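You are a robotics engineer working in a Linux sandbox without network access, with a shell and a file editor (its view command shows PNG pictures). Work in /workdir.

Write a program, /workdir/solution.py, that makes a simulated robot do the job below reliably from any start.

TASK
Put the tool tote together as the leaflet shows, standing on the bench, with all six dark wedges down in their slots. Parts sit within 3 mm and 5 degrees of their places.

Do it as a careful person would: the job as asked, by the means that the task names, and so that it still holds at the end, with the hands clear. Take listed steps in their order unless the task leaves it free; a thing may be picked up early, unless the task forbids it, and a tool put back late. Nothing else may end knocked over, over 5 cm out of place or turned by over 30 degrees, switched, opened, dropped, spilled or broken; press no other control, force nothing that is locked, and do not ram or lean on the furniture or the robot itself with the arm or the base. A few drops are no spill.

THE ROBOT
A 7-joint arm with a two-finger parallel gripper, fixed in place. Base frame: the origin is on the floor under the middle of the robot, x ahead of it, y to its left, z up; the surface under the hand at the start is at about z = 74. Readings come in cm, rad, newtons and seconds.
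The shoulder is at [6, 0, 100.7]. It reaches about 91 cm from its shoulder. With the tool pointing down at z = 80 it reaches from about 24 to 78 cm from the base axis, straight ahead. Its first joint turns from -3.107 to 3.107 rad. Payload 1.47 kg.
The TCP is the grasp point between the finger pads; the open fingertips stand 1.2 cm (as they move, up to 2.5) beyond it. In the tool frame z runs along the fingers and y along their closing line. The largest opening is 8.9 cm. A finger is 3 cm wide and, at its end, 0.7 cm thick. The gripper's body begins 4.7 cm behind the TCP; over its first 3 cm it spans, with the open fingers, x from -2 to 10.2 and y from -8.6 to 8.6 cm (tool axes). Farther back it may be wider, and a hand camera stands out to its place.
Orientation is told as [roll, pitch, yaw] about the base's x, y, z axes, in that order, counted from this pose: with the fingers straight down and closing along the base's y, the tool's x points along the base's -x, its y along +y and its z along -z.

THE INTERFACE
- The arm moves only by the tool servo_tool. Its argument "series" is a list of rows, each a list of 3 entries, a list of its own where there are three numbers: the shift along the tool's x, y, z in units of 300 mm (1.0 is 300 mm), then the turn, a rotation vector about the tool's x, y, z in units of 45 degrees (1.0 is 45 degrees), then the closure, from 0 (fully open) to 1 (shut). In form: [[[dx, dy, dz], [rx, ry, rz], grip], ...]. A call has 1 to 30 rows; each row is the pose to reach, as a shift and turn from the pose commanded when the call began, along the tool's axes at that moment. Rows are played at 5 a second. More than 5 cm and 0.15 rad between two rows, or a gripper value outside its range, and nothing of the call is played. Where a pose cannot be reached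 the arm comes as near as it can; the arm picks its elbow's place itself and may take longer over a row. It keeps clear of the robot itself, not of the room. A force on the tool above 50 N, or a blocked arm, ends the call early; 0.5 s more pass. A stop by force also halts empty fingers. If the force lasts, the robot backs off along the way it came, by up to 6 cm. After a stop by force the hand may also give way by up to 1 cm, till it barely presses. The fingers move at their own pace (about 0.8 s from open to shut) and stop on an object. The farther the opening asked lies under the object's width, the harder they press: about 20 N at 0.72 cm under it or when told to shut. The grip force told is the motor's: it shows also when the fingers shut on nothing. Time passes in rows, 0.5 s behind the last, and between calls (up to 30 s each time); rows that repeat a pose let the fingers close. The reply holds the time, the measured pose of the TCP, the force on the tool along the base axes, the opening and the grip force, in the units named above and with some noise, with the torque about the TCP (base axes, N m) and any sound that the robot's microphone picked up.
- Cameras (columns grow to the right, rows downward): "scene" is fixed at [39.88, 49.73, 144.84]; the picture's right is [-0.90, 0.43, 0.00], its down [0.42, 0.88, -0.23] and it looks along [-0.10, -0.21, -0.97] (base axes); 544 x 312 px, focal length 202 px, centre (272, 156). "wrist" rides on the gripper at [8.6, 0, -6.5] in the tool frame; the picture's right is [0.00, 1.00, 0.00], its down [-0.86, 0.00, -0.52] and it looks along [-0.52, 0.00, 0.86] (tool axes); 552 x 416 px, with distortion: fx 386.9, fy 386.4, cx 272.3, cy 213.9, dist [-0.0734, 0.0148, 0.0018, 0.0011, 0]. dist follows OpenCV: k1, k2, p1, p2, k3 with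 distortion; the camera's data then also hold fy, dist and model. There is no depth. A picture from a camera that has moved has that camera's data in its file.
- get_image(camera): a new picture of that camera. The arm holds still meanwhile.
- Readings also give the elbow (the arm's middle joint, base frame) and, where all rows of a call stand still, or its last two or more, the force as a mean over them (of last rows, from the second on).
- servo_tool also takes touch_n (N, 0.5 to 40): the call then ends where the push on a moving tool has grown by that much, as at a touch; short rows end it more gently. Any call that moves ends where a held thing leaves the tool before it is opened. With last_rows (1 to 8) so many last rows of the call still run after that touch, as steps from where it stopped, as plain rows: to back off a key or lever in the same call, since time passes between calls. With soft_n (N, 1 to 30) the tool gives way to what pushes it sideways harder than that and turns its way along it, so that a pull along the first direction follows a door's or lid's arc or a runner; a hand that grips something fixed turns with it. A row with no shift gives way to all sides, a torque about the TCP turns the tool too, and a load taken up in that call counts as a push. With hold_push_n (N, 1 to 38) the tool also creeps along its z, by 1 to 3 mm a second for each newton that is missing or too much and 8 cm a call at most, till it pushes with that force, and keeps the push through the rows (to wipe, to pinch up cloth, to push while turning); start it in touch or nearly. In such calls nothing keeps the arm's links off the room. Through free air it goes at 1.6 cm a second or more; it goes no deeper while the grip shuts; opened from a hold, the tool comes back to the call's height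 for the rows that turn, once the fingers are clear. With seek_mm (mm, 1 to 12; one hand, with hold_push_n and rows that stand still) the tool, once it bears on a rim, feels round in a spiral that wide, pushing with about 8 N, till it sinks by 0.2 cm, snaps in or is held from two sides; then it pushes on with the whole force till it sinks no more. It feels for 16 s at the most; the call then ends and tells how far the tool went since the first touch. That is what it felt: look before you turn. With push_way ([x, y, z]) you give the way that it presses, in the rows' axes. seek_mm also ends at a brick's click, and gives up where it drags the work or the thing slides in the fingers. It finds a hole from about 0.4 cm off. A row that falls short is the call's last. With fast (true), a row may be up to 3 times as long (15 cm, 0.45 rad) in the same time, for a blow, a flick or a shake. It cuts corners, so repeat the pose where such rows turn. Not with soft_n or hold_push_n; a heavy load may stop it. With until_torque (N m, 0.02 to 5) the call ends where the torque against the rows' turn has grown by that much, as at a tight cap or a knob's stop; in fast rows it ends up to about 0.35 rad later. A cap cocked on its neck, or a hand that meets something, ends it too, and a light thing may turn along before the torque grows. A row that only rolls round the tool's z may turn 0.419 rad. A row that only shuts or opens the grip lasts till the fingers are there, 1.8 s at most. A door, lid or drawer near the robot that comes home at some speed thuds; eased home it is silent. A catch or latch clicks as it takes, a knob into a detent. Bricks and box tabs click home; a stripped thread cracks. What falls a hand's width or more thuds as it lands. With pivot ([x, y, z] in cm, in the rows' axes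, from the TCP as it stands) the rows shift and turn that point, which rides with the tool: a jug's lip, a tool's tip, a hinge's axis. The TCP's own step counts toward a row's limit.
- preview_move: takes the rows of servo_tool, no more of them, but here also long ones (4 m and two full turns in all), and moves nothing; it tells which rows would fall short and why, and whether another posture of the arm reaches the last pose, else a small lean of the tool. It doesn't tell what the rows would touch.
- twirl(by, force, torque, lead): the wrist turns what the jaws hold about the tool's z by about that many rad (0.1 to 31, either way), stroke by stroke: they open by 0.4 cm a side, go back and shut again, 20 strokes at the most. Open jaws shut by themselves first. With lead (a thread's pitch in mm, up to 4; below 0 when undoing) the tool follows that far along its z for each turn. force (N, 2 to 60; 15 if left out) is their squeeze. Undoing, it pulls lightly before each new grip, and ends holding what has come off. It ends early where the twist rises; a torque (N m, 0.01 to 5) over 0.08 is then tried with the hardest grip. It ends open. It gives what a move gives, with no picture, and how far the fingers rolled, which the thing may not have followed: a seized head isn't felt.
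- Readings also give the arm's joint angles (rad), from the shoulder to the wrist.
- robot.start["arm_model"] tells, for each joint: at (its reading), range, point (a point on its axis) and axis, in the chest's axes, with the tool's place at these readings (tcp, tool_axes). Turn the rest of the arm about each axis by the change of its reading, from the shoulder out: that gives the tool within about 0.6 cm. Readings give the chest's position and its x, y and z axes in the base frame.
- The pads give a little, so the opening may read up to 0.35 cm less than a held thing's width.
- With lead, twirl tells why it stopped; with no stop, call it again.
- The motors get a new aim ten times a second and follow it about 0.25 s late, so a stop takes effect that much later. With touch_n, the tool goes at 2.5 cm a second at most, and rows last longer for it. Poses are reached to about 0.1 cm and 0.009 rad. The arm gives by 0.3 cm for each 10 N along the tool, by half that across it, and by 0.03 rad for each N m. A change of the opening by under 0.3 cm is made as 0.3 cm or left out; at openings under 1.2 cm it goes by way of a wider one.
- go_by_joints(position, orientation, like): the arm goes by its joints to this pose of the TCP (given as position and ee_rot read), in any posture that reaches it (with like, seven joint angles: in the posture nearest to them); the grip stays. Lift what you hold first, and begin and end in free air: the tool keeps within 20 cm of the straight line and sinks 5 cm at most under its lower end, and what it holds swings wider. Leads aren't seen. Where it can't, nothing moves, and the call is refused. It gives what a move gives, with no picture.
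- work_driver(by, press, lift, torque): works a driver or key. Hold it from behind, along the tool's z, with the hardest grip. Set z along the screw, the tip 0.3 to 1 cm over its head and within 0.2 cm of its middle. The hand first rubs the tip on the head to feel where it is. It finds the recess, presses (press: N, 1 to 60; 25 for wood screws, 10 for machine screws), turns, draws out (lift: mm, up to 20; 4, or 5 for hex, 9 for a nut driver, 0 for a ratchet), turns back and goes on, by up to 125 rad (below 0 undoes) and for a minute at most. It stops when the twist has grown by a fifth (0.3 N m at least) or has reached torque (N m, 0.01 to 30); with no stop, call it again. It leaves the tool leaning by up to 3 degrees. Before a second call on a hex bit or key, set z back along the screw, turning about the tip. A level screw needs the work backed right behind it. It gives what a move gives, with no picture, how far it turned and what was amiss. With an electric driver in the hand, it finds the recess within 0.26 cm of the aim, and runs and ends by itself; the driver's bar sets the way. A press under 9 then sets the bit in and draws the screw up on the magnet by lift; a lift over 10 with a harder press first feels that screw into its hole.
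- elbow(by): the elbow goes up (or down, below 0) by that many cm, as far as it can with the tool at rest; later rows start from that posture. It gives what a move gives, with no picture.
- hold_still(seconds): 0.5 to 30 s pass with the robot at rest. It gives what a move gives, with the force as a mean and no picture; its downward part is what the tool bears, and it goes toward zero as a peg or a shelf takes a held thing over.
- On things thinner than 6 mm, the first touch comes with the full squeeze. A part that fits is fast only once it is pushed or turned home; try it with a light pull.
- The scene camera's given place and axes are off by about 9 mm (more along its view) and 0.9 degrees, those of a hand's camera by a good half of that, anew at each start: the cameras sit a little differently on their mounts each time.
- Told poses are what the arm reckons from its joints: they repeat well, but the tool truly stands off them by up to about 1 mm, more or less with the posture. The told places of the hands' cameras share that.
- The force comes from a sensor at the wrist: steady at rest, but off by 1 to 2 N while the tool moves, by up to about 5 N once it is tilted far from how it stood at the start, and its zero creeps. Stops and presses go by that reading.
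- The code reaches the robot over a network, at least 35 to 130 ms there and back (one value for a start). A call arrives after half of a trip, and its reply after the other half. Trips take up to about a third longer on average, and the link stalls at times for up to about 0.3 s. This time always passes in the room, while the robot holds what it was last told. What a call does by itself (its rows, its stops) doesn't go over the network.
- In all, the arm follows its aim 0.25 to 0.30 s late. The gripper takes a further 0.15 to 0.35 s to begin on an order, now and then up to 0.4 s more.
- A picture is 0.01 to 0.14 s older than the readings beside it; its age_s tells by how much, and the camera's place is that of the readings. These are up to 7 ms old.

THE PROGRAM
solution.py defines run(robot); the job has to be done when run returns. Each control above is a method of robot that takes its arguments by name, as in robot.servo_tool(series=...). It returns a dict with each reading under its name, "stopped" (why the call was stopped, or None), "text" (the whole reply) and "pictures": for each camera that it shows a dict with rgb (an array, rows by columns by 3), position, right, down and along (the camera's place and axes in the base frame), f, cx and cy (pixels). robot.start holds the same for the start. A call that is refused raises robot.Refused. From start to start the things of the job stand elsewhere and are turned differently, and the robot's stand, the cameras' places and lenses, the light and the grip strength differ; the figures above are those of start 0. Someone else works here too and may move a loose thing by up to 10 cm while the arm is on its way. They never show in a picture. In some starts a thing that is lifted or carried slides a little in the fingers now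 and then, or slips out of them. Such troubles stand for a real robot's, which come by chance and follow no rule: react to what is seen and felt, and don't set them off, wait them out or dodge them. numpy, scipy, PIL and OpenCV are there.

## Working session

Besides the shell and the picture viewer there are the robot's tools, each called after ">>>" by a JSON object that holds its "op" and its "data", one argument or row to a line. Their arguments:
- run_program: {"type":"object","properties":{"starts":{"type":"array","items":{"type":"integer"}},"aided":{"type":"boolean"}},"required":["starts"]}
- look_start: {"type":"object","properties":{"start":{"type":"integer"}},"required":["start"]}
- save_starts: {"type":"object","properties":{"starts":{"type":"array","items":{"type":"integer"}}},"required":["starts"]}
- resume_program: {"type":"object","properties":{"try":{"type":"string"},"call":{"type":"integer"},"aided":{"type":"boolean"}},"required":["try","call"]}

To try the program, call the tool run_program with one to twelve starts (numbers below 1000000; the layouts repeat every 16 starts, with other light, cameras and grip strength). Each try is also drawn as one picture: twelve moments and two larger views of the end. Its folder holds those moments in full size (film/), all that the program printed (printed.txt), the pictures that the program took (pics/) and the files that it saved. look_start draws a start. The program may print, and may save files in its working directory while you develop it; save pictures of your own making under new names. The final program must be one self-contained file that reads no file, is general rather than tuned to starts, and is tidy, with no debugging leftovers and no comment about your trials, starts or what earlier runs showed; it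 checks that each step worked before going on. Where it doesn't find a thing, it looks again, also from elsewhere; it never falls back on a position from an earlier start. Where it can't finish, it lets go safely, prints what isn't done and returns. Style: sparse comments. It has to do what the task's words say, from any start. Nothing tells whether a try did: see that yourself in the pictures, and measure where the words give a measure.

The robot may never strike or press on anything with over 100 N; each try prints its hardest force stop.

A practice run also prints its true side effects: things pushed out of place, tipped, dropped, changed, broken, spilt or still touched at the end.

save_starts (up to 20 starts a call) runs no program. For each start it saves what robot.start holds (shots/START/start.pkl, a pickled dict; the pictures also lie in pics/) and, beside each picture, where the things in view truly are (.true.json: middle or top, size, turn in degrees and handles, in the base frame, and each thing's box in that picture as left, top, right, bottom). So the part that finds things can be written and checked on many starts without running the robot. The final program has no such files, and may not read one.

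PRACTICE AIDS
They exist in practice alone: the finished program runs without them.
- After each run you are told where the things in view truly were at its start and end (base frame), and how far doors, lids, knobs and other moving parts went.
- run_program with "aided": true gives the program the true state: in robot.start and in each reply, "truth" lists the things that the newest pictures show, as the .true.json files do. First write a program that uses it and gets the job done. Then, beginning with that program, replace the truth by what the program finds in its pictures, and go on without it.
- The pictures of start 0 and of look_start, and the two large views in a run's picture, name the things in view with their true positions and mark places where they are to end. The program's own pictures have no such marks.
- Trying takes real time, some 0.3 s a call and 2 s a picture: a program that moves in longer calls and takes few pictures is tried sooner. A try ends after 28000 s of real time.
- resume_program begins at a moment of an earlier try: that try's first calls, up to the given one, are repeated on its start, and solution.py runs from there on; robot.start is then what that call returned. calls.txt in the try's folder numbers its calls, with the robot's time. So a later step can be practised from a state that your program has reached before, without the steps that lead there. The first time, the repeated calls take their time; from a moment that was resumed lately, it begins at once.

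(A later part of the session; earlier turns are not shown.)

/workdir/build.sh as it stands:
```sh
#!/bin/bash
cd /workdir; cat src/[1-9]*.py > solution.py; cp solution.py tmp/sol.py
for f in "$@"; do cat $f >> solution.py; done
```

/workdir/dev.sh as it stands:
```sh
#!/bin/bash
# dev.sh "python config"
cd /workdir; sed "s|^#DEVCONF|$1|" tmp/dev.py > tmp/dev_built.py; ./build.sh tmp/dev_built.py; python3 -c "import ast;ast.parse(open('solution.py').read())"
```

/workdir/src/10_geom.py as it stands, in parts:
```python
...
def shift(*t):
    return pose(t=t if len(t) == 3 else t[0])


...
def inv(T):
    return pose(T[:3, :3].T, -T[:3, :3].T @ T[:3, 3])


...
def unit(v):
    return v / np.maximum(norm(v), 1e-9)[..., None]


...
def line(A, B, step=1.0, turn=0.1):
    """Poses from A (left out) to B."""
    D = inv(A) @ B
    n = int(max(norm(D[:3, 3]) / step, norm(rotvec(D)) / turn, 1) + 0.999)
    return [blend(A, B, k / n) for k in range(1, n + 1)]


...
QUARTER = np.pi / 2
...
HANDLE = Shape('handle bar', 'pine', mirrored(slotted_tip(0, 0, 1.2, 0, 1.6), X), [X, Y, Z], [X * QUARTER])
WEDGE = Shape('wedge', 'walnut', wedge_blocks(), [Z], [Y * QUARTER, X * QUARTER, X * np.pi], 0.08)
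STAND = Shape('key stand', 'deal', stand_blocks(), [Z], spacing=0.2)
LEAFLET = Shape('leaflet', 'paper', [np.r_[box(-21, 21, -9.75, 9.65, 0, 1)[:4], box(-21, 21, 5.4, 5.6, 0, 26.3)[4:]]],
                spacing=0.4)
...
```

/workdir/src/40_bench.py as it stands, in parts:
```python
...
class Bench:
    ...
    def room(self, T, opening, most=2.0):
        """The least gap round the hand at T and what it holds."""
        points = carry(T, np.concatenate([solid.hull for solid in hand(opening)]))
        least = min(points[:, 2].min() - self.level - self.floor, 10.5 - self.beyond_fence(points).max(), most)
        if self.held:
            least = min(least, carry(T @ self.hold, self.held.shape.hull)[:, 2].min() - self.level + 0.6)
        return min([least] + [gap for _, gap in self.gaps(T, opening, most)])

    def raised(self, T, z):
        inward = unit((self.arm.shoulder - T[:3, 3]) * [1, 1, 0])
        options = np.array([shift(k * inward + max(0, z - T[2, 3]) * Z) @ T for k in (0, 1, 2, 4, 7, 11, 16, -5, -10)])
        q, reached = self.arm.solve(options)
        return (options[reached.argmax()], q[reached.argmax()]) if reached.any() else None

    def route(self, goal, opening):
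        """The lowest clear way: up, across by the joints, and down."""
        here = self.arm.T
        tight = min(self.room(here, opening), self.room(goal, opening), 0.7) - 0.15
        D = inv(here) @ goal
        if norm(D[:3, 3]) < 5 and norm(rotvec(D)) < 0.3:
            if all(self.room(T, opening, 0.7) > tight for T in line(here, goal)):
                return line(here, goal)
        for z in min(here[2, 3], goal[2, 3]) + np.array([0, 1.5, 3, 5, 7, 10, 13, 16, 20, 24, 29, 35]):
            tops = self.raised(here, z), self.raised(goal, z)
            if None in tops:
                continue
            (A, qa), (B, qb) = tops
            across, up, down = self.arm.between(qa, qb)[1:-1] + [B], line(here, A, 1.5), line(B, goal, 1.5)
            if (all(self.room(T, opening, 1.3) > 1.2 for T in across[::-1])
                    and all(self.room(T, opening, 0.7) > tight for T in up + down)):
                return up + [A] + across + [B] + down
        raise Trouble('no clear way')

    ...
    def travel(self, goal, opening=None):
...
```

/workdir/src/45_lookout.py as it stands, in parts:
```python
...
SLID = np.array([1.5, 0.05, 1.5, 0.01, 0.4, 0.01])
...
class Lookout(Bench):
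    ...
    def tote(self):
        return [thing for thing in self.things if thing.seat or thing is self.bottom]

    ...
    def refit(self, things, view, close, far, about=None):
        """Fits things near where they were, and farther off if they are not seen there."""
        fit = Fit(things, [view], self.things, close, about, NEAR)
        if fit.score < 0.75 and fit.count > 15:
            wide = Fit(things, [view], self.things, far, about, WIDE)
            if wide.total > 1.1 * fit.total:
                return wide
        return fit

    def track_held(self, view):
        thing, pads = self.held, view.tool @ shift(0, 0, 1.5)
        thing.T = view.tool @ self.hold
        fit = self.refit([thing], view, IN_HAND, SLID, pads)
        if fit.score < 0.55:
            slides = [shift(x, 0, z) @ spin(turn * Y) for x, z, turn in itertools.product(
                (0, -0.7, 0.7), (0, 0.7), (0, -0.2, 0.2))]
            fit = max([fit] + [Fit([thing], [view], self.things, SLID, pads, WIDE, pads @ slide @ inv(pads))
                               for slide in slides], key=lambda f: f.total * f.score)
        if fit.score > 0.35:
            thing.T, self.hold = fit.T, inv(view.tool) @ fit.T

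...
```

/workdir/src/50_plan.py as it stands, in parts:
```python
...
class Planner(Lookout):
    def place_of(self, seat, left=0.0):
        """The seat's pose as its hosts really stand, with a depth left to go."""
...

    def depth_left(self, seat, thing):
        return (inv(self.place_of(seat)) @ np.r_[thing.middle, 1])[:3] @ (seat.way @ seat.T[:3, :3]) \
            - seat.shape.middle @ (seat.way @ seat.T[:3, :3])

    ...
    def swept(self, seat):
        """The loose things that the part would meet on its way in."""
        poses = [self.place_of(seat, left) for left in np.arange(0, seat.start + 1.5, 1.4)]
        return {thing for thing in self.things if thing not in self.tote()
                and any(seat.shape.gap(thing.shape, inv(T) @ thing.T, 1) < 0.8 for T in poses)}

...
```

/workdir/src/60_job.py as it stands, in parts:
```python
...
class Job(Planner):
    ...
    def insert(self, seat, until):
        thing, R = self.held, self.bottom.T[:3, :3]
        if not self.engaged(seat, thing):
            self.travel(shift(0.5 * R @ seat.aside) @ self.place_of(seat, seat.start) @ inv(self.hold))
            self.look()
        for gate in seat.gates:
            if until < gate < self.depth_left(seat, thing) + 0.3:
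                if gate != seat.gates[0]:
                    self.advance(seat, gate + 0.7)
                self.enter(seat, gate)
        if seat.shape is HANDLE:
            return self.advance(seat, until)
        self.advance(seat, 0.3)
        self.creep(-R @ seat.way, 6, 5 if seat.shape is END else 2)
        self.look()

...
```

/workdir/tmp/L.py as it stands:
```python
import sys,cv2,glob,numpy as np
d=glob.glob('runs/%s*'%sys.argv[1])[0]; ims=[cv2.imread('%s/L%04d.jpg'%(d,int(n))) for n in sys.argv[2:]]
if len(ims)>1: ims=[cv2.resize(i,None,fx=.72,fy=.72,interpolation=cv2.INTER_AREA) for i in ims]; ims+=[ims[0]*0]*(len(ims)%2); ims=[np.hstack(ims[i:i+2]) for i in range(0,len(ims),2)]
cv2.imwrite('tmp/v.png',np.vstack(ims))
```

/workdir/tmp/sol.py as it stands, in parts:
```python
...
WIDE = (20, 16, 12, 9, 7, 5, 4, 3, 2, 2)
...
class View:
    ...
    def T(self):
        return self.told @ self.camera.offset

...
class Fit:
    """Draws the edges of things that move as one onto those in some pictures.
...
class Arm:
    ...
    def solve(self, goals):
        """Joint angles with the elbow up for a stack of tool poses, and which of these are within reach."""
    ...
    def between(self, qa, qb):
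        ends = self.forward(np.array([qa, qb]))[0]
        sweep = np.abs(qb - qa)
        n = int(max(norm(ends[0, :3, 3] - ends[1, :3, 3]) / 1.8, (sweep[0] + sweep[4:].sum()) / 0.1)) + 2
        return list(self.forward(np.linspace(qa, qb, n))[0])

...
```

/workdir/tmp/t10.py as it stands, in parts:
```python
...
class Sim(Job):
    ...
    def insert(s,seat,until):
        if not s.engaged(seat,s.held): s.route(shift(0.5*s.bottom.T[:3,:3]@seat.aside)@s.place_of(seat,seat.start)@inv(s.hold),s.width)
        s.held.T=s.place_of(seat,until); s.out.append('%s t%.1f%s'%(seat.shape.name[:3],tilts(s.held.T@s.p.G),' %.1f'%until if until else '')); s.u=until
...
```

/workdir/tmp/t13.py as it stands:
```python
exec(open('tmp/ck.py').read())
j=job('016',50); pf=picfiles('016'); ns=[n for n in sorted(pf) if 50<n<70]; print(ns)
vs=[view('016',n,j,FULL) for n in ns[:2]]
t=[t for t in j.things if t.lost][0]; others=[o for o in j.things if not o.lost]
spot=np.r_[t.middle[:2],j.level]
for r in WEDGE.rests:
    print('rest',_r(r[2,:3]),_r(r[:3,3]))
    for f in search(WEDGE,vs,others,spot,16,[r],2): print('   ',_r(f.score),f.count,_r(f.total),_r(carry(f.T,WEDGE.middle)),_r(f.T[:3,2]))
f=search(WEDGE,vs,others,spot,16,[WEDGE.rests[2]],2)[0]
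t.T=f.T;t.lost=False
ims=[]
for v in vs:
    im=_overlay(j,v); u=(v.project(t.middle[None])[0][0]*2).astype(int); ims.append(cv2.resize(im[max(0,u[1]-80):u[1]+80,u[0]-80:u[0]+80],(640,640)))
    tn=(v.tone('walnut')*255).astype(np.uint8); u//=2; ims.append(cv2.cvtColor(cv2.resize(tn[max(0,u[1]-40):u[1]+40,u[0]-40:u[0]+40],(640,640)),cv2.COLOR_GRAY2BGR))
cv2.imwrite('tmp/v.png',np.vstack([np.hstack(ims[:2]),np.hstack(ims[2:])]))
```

View /workdir/tmp/v.png

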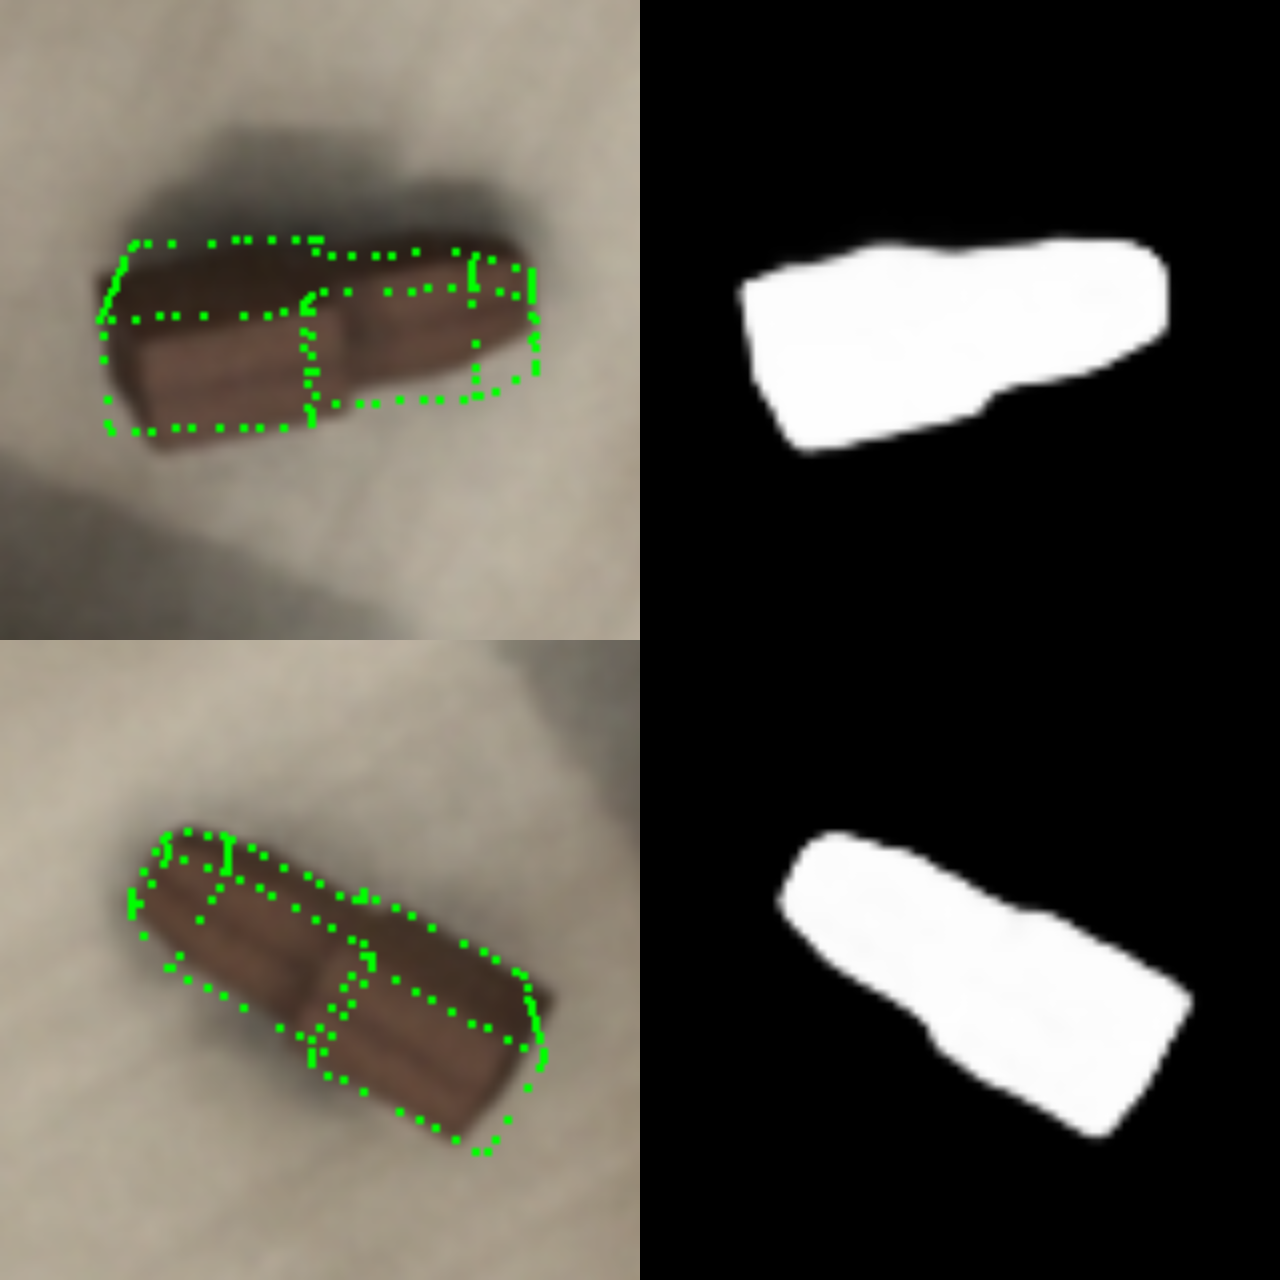

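```bash
cd /workdir; python3 - <<'E'
import re
def sub(f,a,b):
    s=open(f).read(); assert a in s,(f,a); open(f,'w').write(s.replace(a,b,1))
sub('src/10_geom.py',"[Y * QUARTER, X * QUARTER, X * np.pi], 0.08)","[Y * QUARTER, X * QUARTER, X * 1.222, X * np.pi], 0.08)")
sub('src/45_lookout.py',"""        if fit.score < 0.75 and fit.count > 15:
            wide = Fit(things, [view], self.things, far, about, WIDE)
            if wide.total > 1.1 * fit.total:
                return wide""","""        if fit.score < 0.65 and fit.count > 8:
            wide = Fit(things, [view], self.things, far, about, WIDE)
            if wide.score > fit.score + 0.12 and wide.total > 1.1 * fit.total:
                return wide""")
sub('src/45_lookout.py',"""        if fit.score < 0.55:
            slides""","""        if fit.score < 0.5:
            slides""")
sub('src/45_lookout.py',"""            fit = max([fit] + [Fit([thing], [view], self.things, SLID, pads, WIDE, pads @ slide @ inv(pads))
                               for slide in slides], key=lambda f: f.total * f.score)
""","""            slid = max((Fit([thing], [view], self.things, SLID, pads, WIDE, pads @ slide @ inv(pads))
                        for slide in slides), key=lambda f: f.total * f.score)
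            fit = slid if slid.score > fit.score + 0.12 and slid.total > 1.1 * fit.total else fit
""")
sub('src/40_bench.py',"""    def raised(self, T, z):
        inward = unit((self.arm.shoulder - T[:3, 3]) * [1, 1, 0])
        options = np.array([shift(k * inward + max(0, z - T[2, 3]) * Z) @ T for k in (0, 1, 2, 4, 7, 11, 16, -5, -10)])
        q, reached = self.arm.solve(options)
        return (options[reached.argmax()], q[reached.argmax()]) if reached.any() else None
""","""    def raised(self, T, z, opening, tight):
        \"\"\"A pose about over T at this height with a clear way between the two, and its joint angles.\"\"\"
        inward, rise = unit((self.arm.shoulder - T[:3, 3]) * [1, 1, 0]), max(0, z - T[2, 3])
        back = -T[:3, 2] * [1, 1, 0] * min(rise, 8) / max(0.5, -T[2, 2])
        for lean in 0, back, 5 * np.cross(Z, inward), 5 * np.cross(inward, Z):
            options = np.array([shift(k * inward + lean + rise * Z) @ T for k in (0, 1, 2, 4, 7, 11, 16, -5, -10)])
            q, reached = self.arm.solve(options)
            top = options[reached.argmax()]
            if reached.any() and all(self.room(P, opening, 0.7) > tight for P in line(T, top, 1.5)):
                return top, q[reached.argmax()]
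""")
sub('src/40_bench.py',"""            tops = self.raised(here, z), self.raised(goal, z)
            if None in tops:
                continue
            (A, qa), (B, qb) = tops
            across, up, down = self.arm.between(qa, qb)[1:-1] + [B], line(here, A, 1.5), line(B, goal, 1.5)
            if (all(self.room(T, opening, 1.3) > 1.2 for T in across[::-1])
                    and all(self.room(T, opening, 0.7) > tight for T in up + down)):
                return up + [A] + across + [B] + down
""","""            tops = self.raised(here, z, opening, tight), self.raised(goal, z, opening, tight)
            if None in tops:
                continue
            (A, qa), (B, qb) = tops
            across = self.arm.between(qa, qb)[1:-1] + [B]
            if all(self.room(T, opening, 1.3) > 1.2 for T in across[::-1]):
                return line(here, A, 1.5) + [A] + across + [B] + line(B, goal, 1.5)
""")
sub('src/50_plan.py',"""        return {thing for thing in self.things if thing not in self.tote()
""","""        return {thing for thing in self.things if thing not in self.tote() and thing.shape not in (STAND, LEAFLET)
""")
sub('src/60_job.py',"""            self.travel(shift(0.5 * R @ seat.aside) @ self.place_of(seat, seat.start) @ inv(self.hold))
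""","""            self.travel(self.approach(seat) @ inv(self.hold))
""")
sub('src/50_plan.py',"""    def depth_left(self""","""    def approach(self, seat):
        \"\"\"Where a part waits before it goes in.\"\"\"
        return shift(self.bottom.T[:3, :3] @ seat.aside * (1.6 if seat.shape is WEDGE else 0.5)) @ self.place_of(seat, seat.start)

    def depth_left(self""")
sub('tmp/t10.py',"s.route(shift(0.5*s.bottom.T[:3,:3]@seat.aside)@s.place_of(seat,seat.start)@inv(s.hold),s.width)","s.route(s.approach(seat)@inv(s.hold),s.width)")
E
./dev.sh "STOP_AFTER=3"; python3 tmp/t13.py | tail -7; cd /workdir; (python3 tmp/t10.py 0 1 2 3 4 5 6 7 > tmp/a.txt 2>&1 &  python3 tmp/t10.py 8 9 10 11 12 13 14 15 > tmp/b.txt 2>&1; wait); cat tmp/a.txt tmp/b.txt
```

```text
    0.4 81 96.62 [41.4, 29.07, 75.08] [0.89, 0.45, 0.0]
    0.4 81 90.16 [41.41, 28.99, 75.07] [0.87, 0.5, -0.0]
rest [0.0, 0.94, 0.34] [0.0, 1.97, 0.38]
    0.83 100 173.23 [41.43, 29.08, 74.97] [0.81, 0.47, 0.34]
rest [0.0, 0.0, -1.0] [0.0, 0.0, 4.2]
    0.38 103 85.73 [42.22, 29.54, 75.98] [0.0, -0.0, -1.0]
    0.16 107 55.21 [41.41, 29.18, 75.98] [-0.0, 0.0, -1.0]
0 22 end t0.3; MOVE wedge t0.3; MOVE divider t0.0; end t0.0; wed t0.3; wed t0.3; wed t0.3; wed t0.3; sid t0.0; sid t0.0; div t0.0; div t0.0; MOVE handle bar t0.2; han t0.0 20.8; han t0.0 4.6; han t0.0; wed t0.0; wed t0.0
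1 8 MOVE wedge t0.0; end t0.0; MOVE end t0.3; MOVE handle bar t0.0; end t0.0; wed t0.3; wed t0.3; wed t0.3; wed t0.3; sid t0.0; sid t0.0; div t0.0; MOVE divider t0.3; div t0.0; han t0.0 20.8; han t0.0 4.6; han t0.0; wed t0.0; wed t0.1
2 82 end t0.0; MOVE wedge t0.0; MOVE wedge t0.0; MOVE handle bar t0.0; end t0.0; wed t0.3; wed t0.3; wed t0.3; MOVE wedge t0.0; MOVE wedge t0.0; MOVE wedge t0.0; MOVE wedge t0.0; MOVE wedge t0.0; MOVE wedge t0.0; MOVE wedge t0.0; MOVE wedge t0.0; MOVE wedge t0.0; MOVE wedge t0.0; MOVE wedge t0.0; MOVE wedge t0.0; MOVE wedge t0.0; MOVE wedge t0.0; MOVE wedge t0.0; MOVE wedge t0.0; MOVE wedge t0.0; MOVE wedge t0.0; MOVE wedge t0.0; MOVE wedge t0.0; MOVE wedge t0.0; MOVE wedge t0.0; MOVE wedge t0.0; MOVE wedge t0.0; MOVE wedge t0.0; MOVE wedge t0.0; MOVE wedge t0.0; MOVE wedge t0.0; MOVE wedge t0.0; MOVE wedge t0.0; MOVE wedge t0.0; MOVE wedge t0.0; MOVE wedge t0.0; MOVE wedge t0.0; MOVE wedge t0.0; MOVE wedge t0.0; MOVE wedge t0.0; MOVE wedge t0.0; MOVE wedge t0.0; MOVE wedge t0.0; MOVE wedge t0.0; MOVE wedge t0.0; MOVE wedge t0.0; MOVE wedge t0.0; MOVE wedge t0.0; MOVE wedge t0.0; MOVE wedge t0.0; MOVE wedge t0.0; MOVE wedge t0.0; MOVE wedge t0.0; MOVE wedge t0.0; MOVE wedge t0.0; MOVE wedge t0.0; MOVE wedge t0.0; MOVE wedge t0.0; MOVE wedge t0.0; MOVE wedge t0.0; MOVE wedge t0.0; MOVE wedge t0.0; MOVE wedge t0.0; MOVE wedge t0.0; MOVE wedge t0.0
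3 11 end t0.0; MOVE wedge t0.0; MOVE wedge t0.0; MOVE wedge t0.0; end t0.0; wed t0.3; wed t0.3; wed t0.3; wed t0.3; sid t0.0; sid t0.0; div t0.0; MOVE divider t0.2; div t0.0; MOVE handle bar t0.2; han t0.0 20.8; han t0.0 4.6; han t0.0; wed t0.0; wed t0.0
4 10 end t0.0; MOVE wedge t0.0; end t0.0; wed t0.3; wed t0.3; wed t0.3; wed t0.3; sid t0.0; sid t0.0; div t0.0; div t0.0; han t0.0 20.8; han t0.0 4.6; han t0.0; wed t0.0; wed t0.0
5 10 MOVE wedge t0.0; end t0.0; MOVE wedge t0.0; end t0.0; wed t0.3; wed t0.3; wed t0.3; wed t0.3; sid t0.0; MOVE wedge t0.1; sid t0.0; div t0.0; div t0.0; MOVE handle bar t0.3; han t0.0 20.8; han t0.0 4.6; han t0.0; wed t0.0; wed t0.0
6 12 MOVE wedge t0.0; end t0.0; MOVE wedge t0.0; end t0.0; wed t0.3; wed t0.3; wed t0.3; wed t0.3; sid t0.0; sid t0.0; MOVE divider t0.2; div t0.0; MOVE divider t0.3; div t0.0; MOVE handle bar t0.0; han t0.0 20.8; han t0.0 4.6; han t0.0; wed t0.0; wed t0.3
7 9 end t0.0; end t0.3; wed t0.3; wed t0.3; wed t0.3; wed t0.3; MOVE side t0.3; sid t0.0; MOVE side t0.3; sid t0.0; div t0.0; MOVE divider t0.3; div t0.0; han t0.0 20.8; han t0.0 4.6; han t0.0; wed t0.0; wed t0.0
8 94 end t0.3; MOVE handle bar t0.0; end t0.3; wed t0.3; wed t0.3; wed t0.3; MOVE wedge t0.0; MOVE wedge t0.0; MOVE wedge t0.0; MOVE wedge t0.0; MOVE wedge t0.0; MOVE wedge t0.0; MOVE wedge t0.0; MOVE wedge t0.0; MOVE wedge t0.0; MOVE wedge t0.0; MOVE wedge t0.0; MOVE wedge t0.0; MOVE wedge t0.0; MOVE wedge t0.0; MOVE wedge t0.0; MOVE wedge t0.0; MOVE wedge t0.0; MOVE wedge t0.0; MOVE wedge t0.0; MOVE wedge t0.0; MOVE wedge t0.0; MOVE wedge t0.0; MOVE wedge t0.0; MOVE wedge t0.0; MOVE wedge t0.0; MOVE wedge t0.0; MOVE wedge t0.0; MOVE wedge t0.0; MOVE wedge t0.0; MOVE wedge t0.0; MOVE wedge t0.0; MOVE wedge t0.0; MOVE wedge t0.0; MOVE wedge t0.0; MOVE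 wedge t0.0; MOVE wedge t0.0; MOVE wedge t0.0; MOVE wedge t0.0; MOVE wedge t0.0; MOVE wedge t0.0; MOVE wedge t0.0; MOVE wedge t0.0; MOVE wedge t0.0; MOVE wedge t0.0; MOVE wedge t0.0; MOVE wedge t0.0; MOVE wedge t0.0; MOVE wedge t0.0; MOVE wedge t0.0; MOVE wedge t0.0; MOVE wedge t0.0; MOVE wedge t0.0; MOVE wedge t0.0; MOVE wedge t0.0; MOVE wedge t0.0; MOVE wedge t0.0; MOVE wedge t0.0; MOVE wedge t0.0; MOVE wedge t0.0; MOVE wedge t0.0; MOVE wedge t0.0; MOVE wedge t0.0; MOVE wedge t0.0; MOVE wedge t0.0
9 12 end t0.0; MOVE end t0.0; MOVE divider t0.0; end t0.0; wed t0.3; wed t0.3; wed t0.3; wed t0.3; sid t0.0; sid t0.0; div t0.0; div t0.0; han t0.0 20.8; han t0.0 4.6; han t0.0; wed t0.0; wed t0.0
10 10 end t0.0; MOVE handle bar t0.0; end t0.0; wed t0.3; wed t0.3; wed t0.3; wed t0.3; sid t0.0; MOVE side t0.3; sid t0.0; div t0.0; MOVE divider t0.5; div t0.0; han t0.0 20.8; han t0.0 4.6; han t0.0; wed t0.0; wed t0.0
Trouble: the handle bar cannot be moved.
Trouble: the handle bar cannot be moved.
Trouble: the handle bar cannot be moved.
Trouble: the handle bar cannot be moved.
11 9 end t0.0; end t0.0; wed t0.3; wed t0.3; wed t0.3; wed t0.3; sid t0.0; sid t0.0; div t0.0; MOVE divider t0.3; div t0.0; FAIL the handle bar cannot be moved
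12 8 end t0.0; end t0.0; wed t0.3; wed t0.3; wed t0.3; wed t0.3; sid t0.0; sid t0.0; div t0.0; div t0.0; MOVE handle bar t0.0; han t0.0 20.8; han t0.0 4.6; han t0.0; wed t0.0; wed t0.0
13 12 end t0.0; end t0.0; wed t0.3; wed t0.3; wed t0.4; MOVE divider t0.0; wed t0.3; sid t0.0; sid t0.0; div t0.0; MOVE divider t0.3; div t0.0; han t0.0 20.8; han t0.0 4.6; han t0.0; wed t0.0; MOVE wedge t0.5; wed t0.0
14 14 end t0.0; end t0.0; wed t0.3; wed t0.3; wed t0.3; MOVE wedge t0.0; wed t0.3; sid t0.0; sid t0.0; div t0.0; div t0.0; MOVE handle bar t0.3; han t0.0 20.8; han t0.0 4.6; han t0.0; wed t0.0; wed t0.3
15 11 end t0.0; MOVE wedge t0.0; end t0.3; wed t0.3; wed t0.3; wed t0.3; wed t0.3; sid t0.0; sid t0.0; MOVE divider t0.5; div t0.0; MOVE divider t0.5; div t0.0; MOVE handle bar t0.0; han t0.0 20.8; han t0.0 4.6; han t0.0; wed t0.0; wed t0.0
```

```bash
cd /workdir; ./dev.sh "STOP_AFTER=None"
```

```text
(no output)
```

>>> {"op": "run_program", "data": {
  "starts": [12]
}}

```text
start 12: the program ran to its end; ended at 330 s after 168 calls; force stops 3, the hardest at 63 N; side effects: none; picture: runs/017_start12/film.png
truly, at the start (base frame, cm): tote bottom middle [44.9, 37.1, 76.0], turned 123.0 degrees; tote end middle [25.6, 51.9, 82.2], turned -51.0 degrees; tote end middle [55.5, 13.3, 82.2], turned 125.0 degrees; grooved side middle [21.8, 54.9, 76.7], turned 45.0 degrees; grooved side middle [64.1, 10.9, 76.7], turned 43.0 degrees; tote divider middle [21.8, 64.0, 76.0], turned -135.0 degrees; tote divider middle [74.2, 2.4, 76.0], turned 180.0 degrees; handle bar middle [34.0, 30.9, 74.8], turned -52.0 degrees; tusk wedge middle [14.3, 38.6, 76.1], turned -133.0 degrees; tusk wedge middle [24.0, 17.5, 76.1], turned 175.0 degrees; tusk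 wedge middle [44.4, 15.3, 76.1], turned 126.0 degrees; tusk wedge middle [45.0, 1.4, 76.1], turned 143.0 degrees; tusk wedge middle [66.3, 19.5, 76.1], turned -77.0 degrees; tusk wedge middle [51.0, 0.6, 76.1], turned -144.0 degrees; key stand middle [29.1, 19.2, 75.4], turned -45.0 degrees
truly, at the end (base frame, cm): tote bottom middle [39.8, 43.8, 76.0], turned 133.0 degrees; tote end middle [32.6, 51.7, 82.2], turned -47.0 degrees; tote end middle [52.2, 34.3, 82.2], turned -179.0 degrees; grooved side middle [21.8, 54.9, 76.7], turned 45.0 degrees; grooved side middle [64.1, 10.9, 76.7], turned 43.0 degrees; tote divider middle [21.8, 64.0, 76.0], turned -135.0 degrees; handle bar middle [34.0, 30.9, 74.8], turned -52.0 degrees; tusk wedge middle [14.3, 38.6, 76.1], turned -133.0 degrees; tusk wedge middle [24.0, 17.5, 76.1], turned 175.0 degrees; tusk wedge middle [44.4, 15.3, 76.1], turned 126.0 degrees; tusk wedge middle [45.0, 1.4, 76.1], turned 143.0 degrees; tusk wedge middle [66.3, 19.5, 76.1], turned -77.0 degrees; leaflet middle [55.6, 58.6, 87.3], turned -37.0 degrees; key stand middle [29.1, 19.2, 75.4], turned -45.0 degrees
^^^^^^^^^^^^^^^^^^^^^^^^^^^^^^^^^^
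  File "solution.py", line 507, in template_peaks
    layers.append((kernel * (0.5 if layers else 1), evidence(z)))
                                                    ~~~~~~~~^^^
  File "solution.py", line 543, in evidence
    return (total[..., 0] / (total[..., 1] + 0.4)).astype(np.float32)
            ~~~~~^^^^^^^^
TypeError: 'int' object is not subscriptable

seated 1 cpu 65
```

```bash
cd /workdir; cut -c1-220 runs/017_start12/log.txt | head -120
```

```text
  52 survey 15 level 73.9 cam [0.29, 0.3, 0.23]
  52 == next end done 0 clock 150.5 cpu 46
  52 take end [25.7, 51.9, 82.1] G [0.0, 0.0, 16.65] tilt 0.0 w 1.4 goal 0.0
  54 look  tote 0.89/46 [44.99, 37.14, 73.9] 
  57 look held 0.80/307 d[-0.13, 0.03, 0.03] r[0.001, -0.002, 0.001] tote 0.76/48 [44.99, 37.14, 73.9] 
  57   opening 1.39
  59 look held 0.69/306 d[-0.12, 0.04, 0.01] r[0.001, -0.003, 0.001] left 5.91 miss [[0.3, -1.7, 6.6], [0.1, -1.7, 6.5]] rot [-0.003, -0.004, 0.003] tote 0.92/113 [45.0, 37.11, 73.89] 
  59 align 4.0 (0, 0)
  64   creep False steps 3 of 7 F [0.8, 1.0, 0.2]
  65 look held 0.70/280 d[-0.11, 0.03, -0.01] r[0.001, -0.005, 0.001] left 4.38 miss [[0.3, -1.8, 1.1], [0.3, -1.8, 0.9]] rot [-0.004, -0.006, -0.001] tote 0.91/110 [44.98, 37.11, 73.89] 
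  68   creep False steps 1 of 7 F [0.5, 0.3, 0.1]
  69 look held 0.71/280 d[-0.11, 0.03, -0.03] r[0.0, -0.008, 0.001] left 4.08 miss [[-0.1, -0.0, 1.0], [-0.4, -0.0, 0.9]] rot [-0.001, 0.006, 0.006] tote 0.92/109 [44.97, 37.14, 73.88] 
  72   creep False steps 1 of 7 F [0.1, 0.5, -0.5]
  73 look held 0.67/277 d[-0.09, 0.03, -0.04] r[-0.002, -0.01, 0.001] left 4.20 miss [[-0.2, 0.3, 1.1], [-0.3, 0.3, 1.2]] rot [0.002, 0.004, 0.002] tote 0.91/111 [44.98, 37.12, 73.89] 
  76   creep False steps 1 of 7 F [-0.1, 0.1, -0.6]
  77 look held 0.69/341 d[-0.07, 0.02, -0.08] r[-0.003, -0.012, 0.001] left 4.23 miss [[-0.0, 1.1, 1.4], [-0.1, 1.1, 1.9]] rot [0.008, 0.001, 0.002] tote 0.90/110 [44.97, 37.12, 73.9] 
  80   creep False steps 1 of 7 F [0.5, 0.6, -0.7]
  81 look held 0.71/340 d[-0.04, 0.01, -0.1] r[-0.004, -0.017, 0.001] left 4.21 miss [[-0.2, 0.0, 1.6], [-0.1, 0.0, 1.7]] rot [0.003, 0.003, -0.002] tote 0.90/110 [44.96, 37.1, 73.89] 
  88   creep True steps 6 of 6 F [0.0, 0.8, 0.1]
  89 look held 0.70/279 d[-0.04, 0.02, -0.11] r[0.001, -0.018, 0.001] left 3.62 miss [[-0.1, -0.1, 1.5], [0.2, -0.1, 1.6]] rot [0.004, -0.002, -0.006] tote 0.91/107 [44.99, 37.13, 73.89] 
  91 look held 0.69/259 d[-0.03, 0.03, -0.12] r[0.002, -0.019, 0.001] left 0.33 miss [[-0.0, -0.7, 1.6], [0.3, -0.7, 1.8]] rot [0.003, -0.003, -0.006] tote 0.93/111 [44.98, 37.07, 73.9] 
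  98   creep True steps 6 of 6 F [-0.3, 1.4, 0.5]
  99 look held 0.74/258 d[-0.02, 0.03, -0.13] r[0.003, -0.019, -0.0] left -0.04 miss [[0.3, -0.1, 1.7], [0.3, -0.1, 1.9]] rot [0.004, -0.006, 0.0] tote 0.92/117 [45.05, 36.92, 73.89] 
 102 look  tote 0.93/119 [45.03, 36.92, 73.89] 
 102 check True False [-0.08, -0.0, -0.0] [0.0, -0.0, -0.005]
 102 == next end done 1 clock 231.0 cpu 53
 102 take end [55.5, 13.2, 82.1] G [0.0, 0.0, 16.65] tilt 0.0 w 1.4 goal 0.0
 104 look  tote 0.86/61 [45.04, 36.8, 73.9] 
 107 look held 0.82/367 d[-0.16, 0.0, 0.02] r[-0.002, -0.007, -0.0] tote 0.63/32 [45.04, 36.8, 73.9] 
 107   opening 1.39
 109 look held 0.82/368 d[-0.13, 0.0, -0.03] r[-0.001, -0.009, -0.001] left 5.62 miss [[-2.5, -1.9, 5.5], [-1.1, -2.5, 5.8]] rot [-0.007, -0.0, 0.019] tote 0.53/121 [45.18, 36.75, 73.94] 
 109 align 4.0 (0, 0)
 112   creep False steps 1 of 7 F [0.5, 0.3, -0.4]
 113 look held 0.84/362 d[-0.11, 0.01, -0.05] r[-0.001, -0.013, -0.001] left 4.00 miss [[-2.6, -1.0, 2.1], [-2.0, -2.1, 2.4]] rot [-0.003, -0.002, -0.006] tote 0.58/102 [45.07, 36.46, 73.91] 
 116   creep False steps 1 of 7 F [-1.1, -3.4, 8.6]
 117 look held 0.83/361 d[-0.09, 0.01, -0.06] r[-0.003, -0.028, -0.001] left 4.41 miss [[-5.6, 6.1, 3.0], [-5.3, 4.0, 2.9]] rot [0.007, 0.007, -0.023] tote 0.09/125 [45.07, 36.46, 73.9] 
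 121   creep False steps 2 of 7 F [-2.4, -5.4, 16.7]
 122 look held 0.76/341 d[-0.12, -0.0, -0.11] r[-0.009, -0.034, -0.002] left 4.35 miss [[-10.4, 8.5, 3.1], [-9.7, 4.7, 3.5]] rot [-0.0, 0.013, -0.037] tote 0.10/132 [45.07, 36.46, 73.9] 
 126   creep False steps 2 of 7 F [-0.7, -8.1, 20.9]
 127 look held 0.37/344 d[-0.04, -0.0, -0.11] r[-0.012, -0.032, -0.001] left 4.28 miss [[-17.0, 11.0, 0.7], [-16.8, 4.5, 1.9]] rot [-0.01, 0.016, -0.069] tote 0.10/226 [45.07, 36.46, 73.9] ['bottom']
 131   creep False steps 2 of 7 F [2.3, -7.1, 21.9]
 132 look held 0.36/357 d[0.7, 0.07, -2.3] r[-0.005, -0.102, 0.003] left 3.39 miss [[-17.9, 18.4, 11.9], [-19.5, 8.7, 10.2]] rot [0.038, 0.011, -0.102] tote 0.09/273 [45.07, 36.46, 73.9] ['bottom']
 137   creep False steps 3 of 7 F [0.2, -6.8, 29.2]
 138 look held 0.58/220 d[0.77, -0.04, -3.67] r[-0.013, -0.179, -0.004] left 1.39 miss [[-6.1, 19.4, 6.6], [-12.2, 7.2, 5.2]] rot [0.027, 0.005, -0.132] tote 0.07/403 [45.07, 36.46, 73.9] ['bottom']
 139   ! servo_tool stopped in row 8: the force on the tool passed its limit at 63 N (the readings are from after the stop); the commanded pose is now the measured one []
 142   creep False steps 1 of 7 F [-1.4, -0.4, 4.6]
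 143 look held 0.00/0 d[0.62, -0.05, -3.74] r[-0.012, -0.205, 0.002] left -0.92 miss [[12.9, 26.3, 6.2], [4.1, 13.9, 5.4]] rot [0.003, -0.019, -0.133] tote 0.00/0 [45.07, 36.46, 73.9] ['bottom']
 144   ! servo_tool stopped in row 12: the force on the tool passed its limit at 55 N (the readings are from after the stop); the commanded pose is now the measured one []
 147   creep False steps 1 of 7 F [-0.2, 0.1, 2.5]
 148 look held 0.00/0 d[0.62, -0.05, -3.74] r[-0.012, -0.205, 0.002] left -1.21 miss [[12.9, 19.3, 2.3], [8.8, 13.5, 1.9]] rot [-0.007, -0.018, -0.046] tote 0.00/0 [45.07, 36.46, 73.9] ['bottom']
 149   ! servo_tool stopped in row 11: the force on the tool passed its limit at 54 N (the readings are from after the stop); the commanded pose is now the measured one []
 152   creep False steps 1 of 7 F [0.0, 0.0, 2.5]
 153 look held 0.00/0 d[0.62, -0.05, -3.74] r[-0.012, -0.205, 0.002] left -0.35 miss [[3.3, 4.9, 0.4], [3.0, 4.4, 0.3]] rot [-0.004, -0.007, -0.003] tote 0.00/0 [45.07, 36.46, 73.9] ['bottom']
 156   creep True steps 2 of 2 F [0.4, -0.6, 3.3]
 157 look held 0.00/0 d[0.62, -0.05, -3.74] r[-0.012, -0.205, 0.002] left -0.01 miss [[0.1, 0.1, 0.0], [0.2, 0.2, 0.0]] rot [-0.001, -0.001, -0.0] tote 0.00/0 [45.07, 36.46, 73.9] ['bottom']
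 164   creep True steps 6 of 6 F [1.5, -2.2, 2.7]
 165 look held 0.00/0 d[0.62, -0.05, -3.74] r[-0.012, -0.205, 0.002] left 0.00 miss [[-0.0, -0.0, -0.0], [-0.0, -0.0, -0.0]] rot [0.0, 0.0, 0.0] tote 0.00/0 [45.07, 36.46, 73.9] ['bottom']
 168 look  tote 0.00/345 [45.07, 36.46, 73.9] ['bottom', 'end']
 168 check False True [-0.0, -0.0, -0.0] [0.02, 0.052, 1.426]
 168 == next end done 1 clock 329.9 cpu 65
 168 find bottom [45.1, 36.5, 73.9]
 168 Traceback (most recent call last):
  File "solution.py", line 1597, in run
    _wrap(Job, '__init__', None, lambda j, o, rb: _S.update(job=j)); _run(r)
                                                                     ~~~~^^^
  File "solution.py", line 1491, in run
    job.assemble()
    ~~~~~~~~~~~~^^
  File "solution.py", line 1480, in assemble
    self.do_next(seats)
    ~~~~~~~~~~~~^^^^^^^
  File "solution.py", line 1554, in f
    o = old(self, *a, **k)
  File "solution.py", line 1459, in do_next
    self.find_again(thing)
    ~~~~~~~~~~~~~~~^^^^^^^
  File "solution.py", line 1554, in f
    o = old(self, *a, **k)
  File "solution.py", line 1033, in find_again
    T = self.hunt(thing.shape, views, spot, radius, thing.shape.rests, others)
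  File "solution.py", line 916, in hunt
    fits = search(shape, views, others, spot, radius, rests, 5 if len(rests) == 1 else 2)
  File "solution.py", line 571, in search
    peaks = [peak for rest in rests for peak in template_peaks(shape, rest, evidence, grid, allowed, count)]
                                                ~~~~~~~~~~~~~~^^^^^^^^^^^^^^^^^^^^^^^^^^^^^^^^^^^^^^^^^^^^^
  File "solution.py", line 507, in template_peaks
    layers.append((kernel * (0.5 if layers else 1), evidence(z)))
                                                    ~~~~~~~~^^^
  File "solution.py", line 543, in evidence
    return (total[..., 0] / (total[..., 1] + 0.4)).astype(np.float32)
            ~~~~~^^^^^^^^
TypeError: 'int' object is not subscriptable
```

View /workdir/runs/017_start12/film.png

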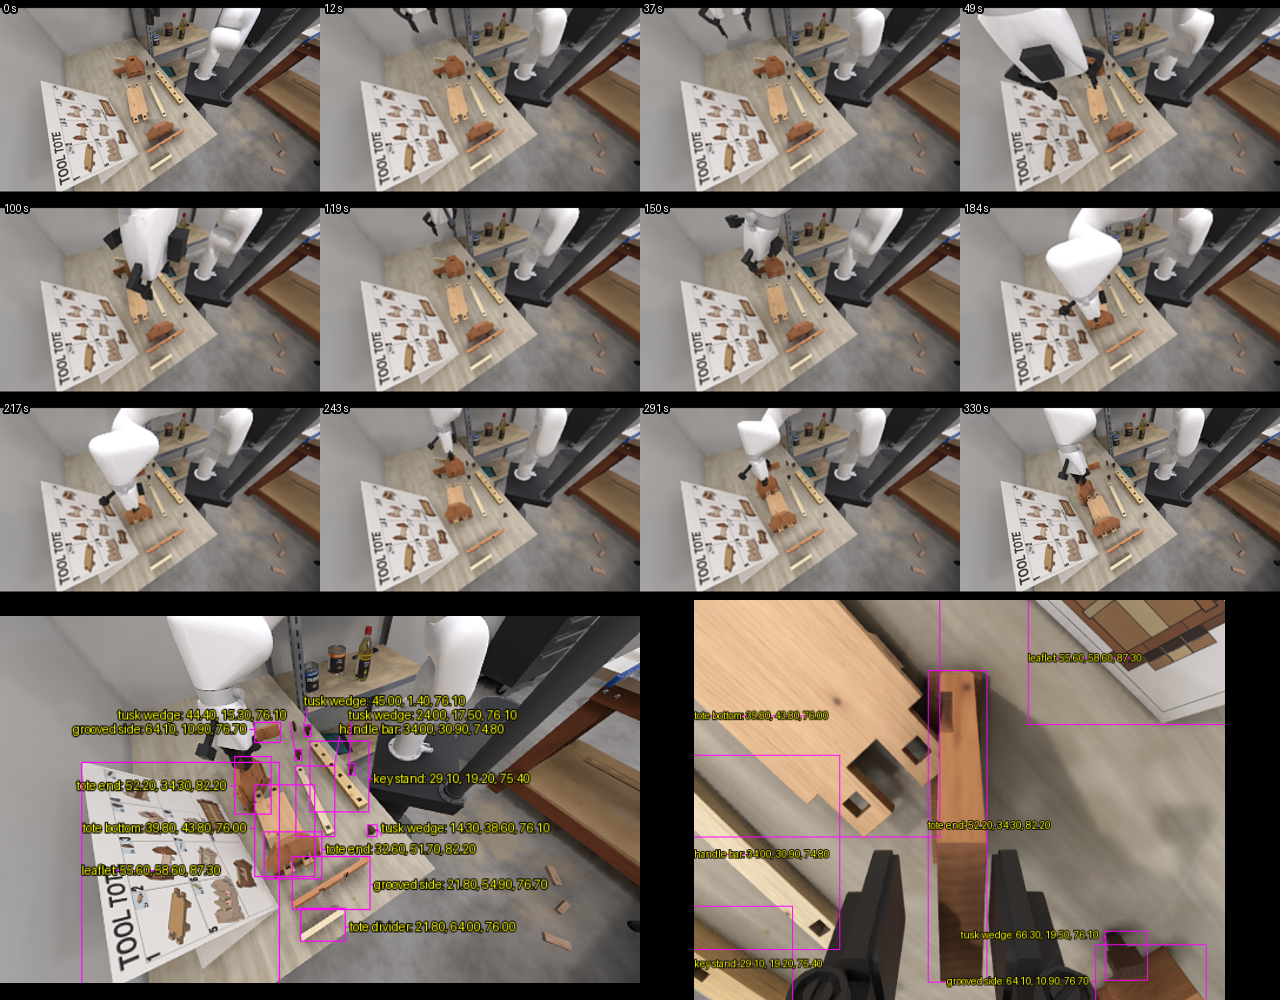

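```bash
cd /workdir; python3 tmp/L.py 017 89 102 109 113
```

```text
(no output)
```

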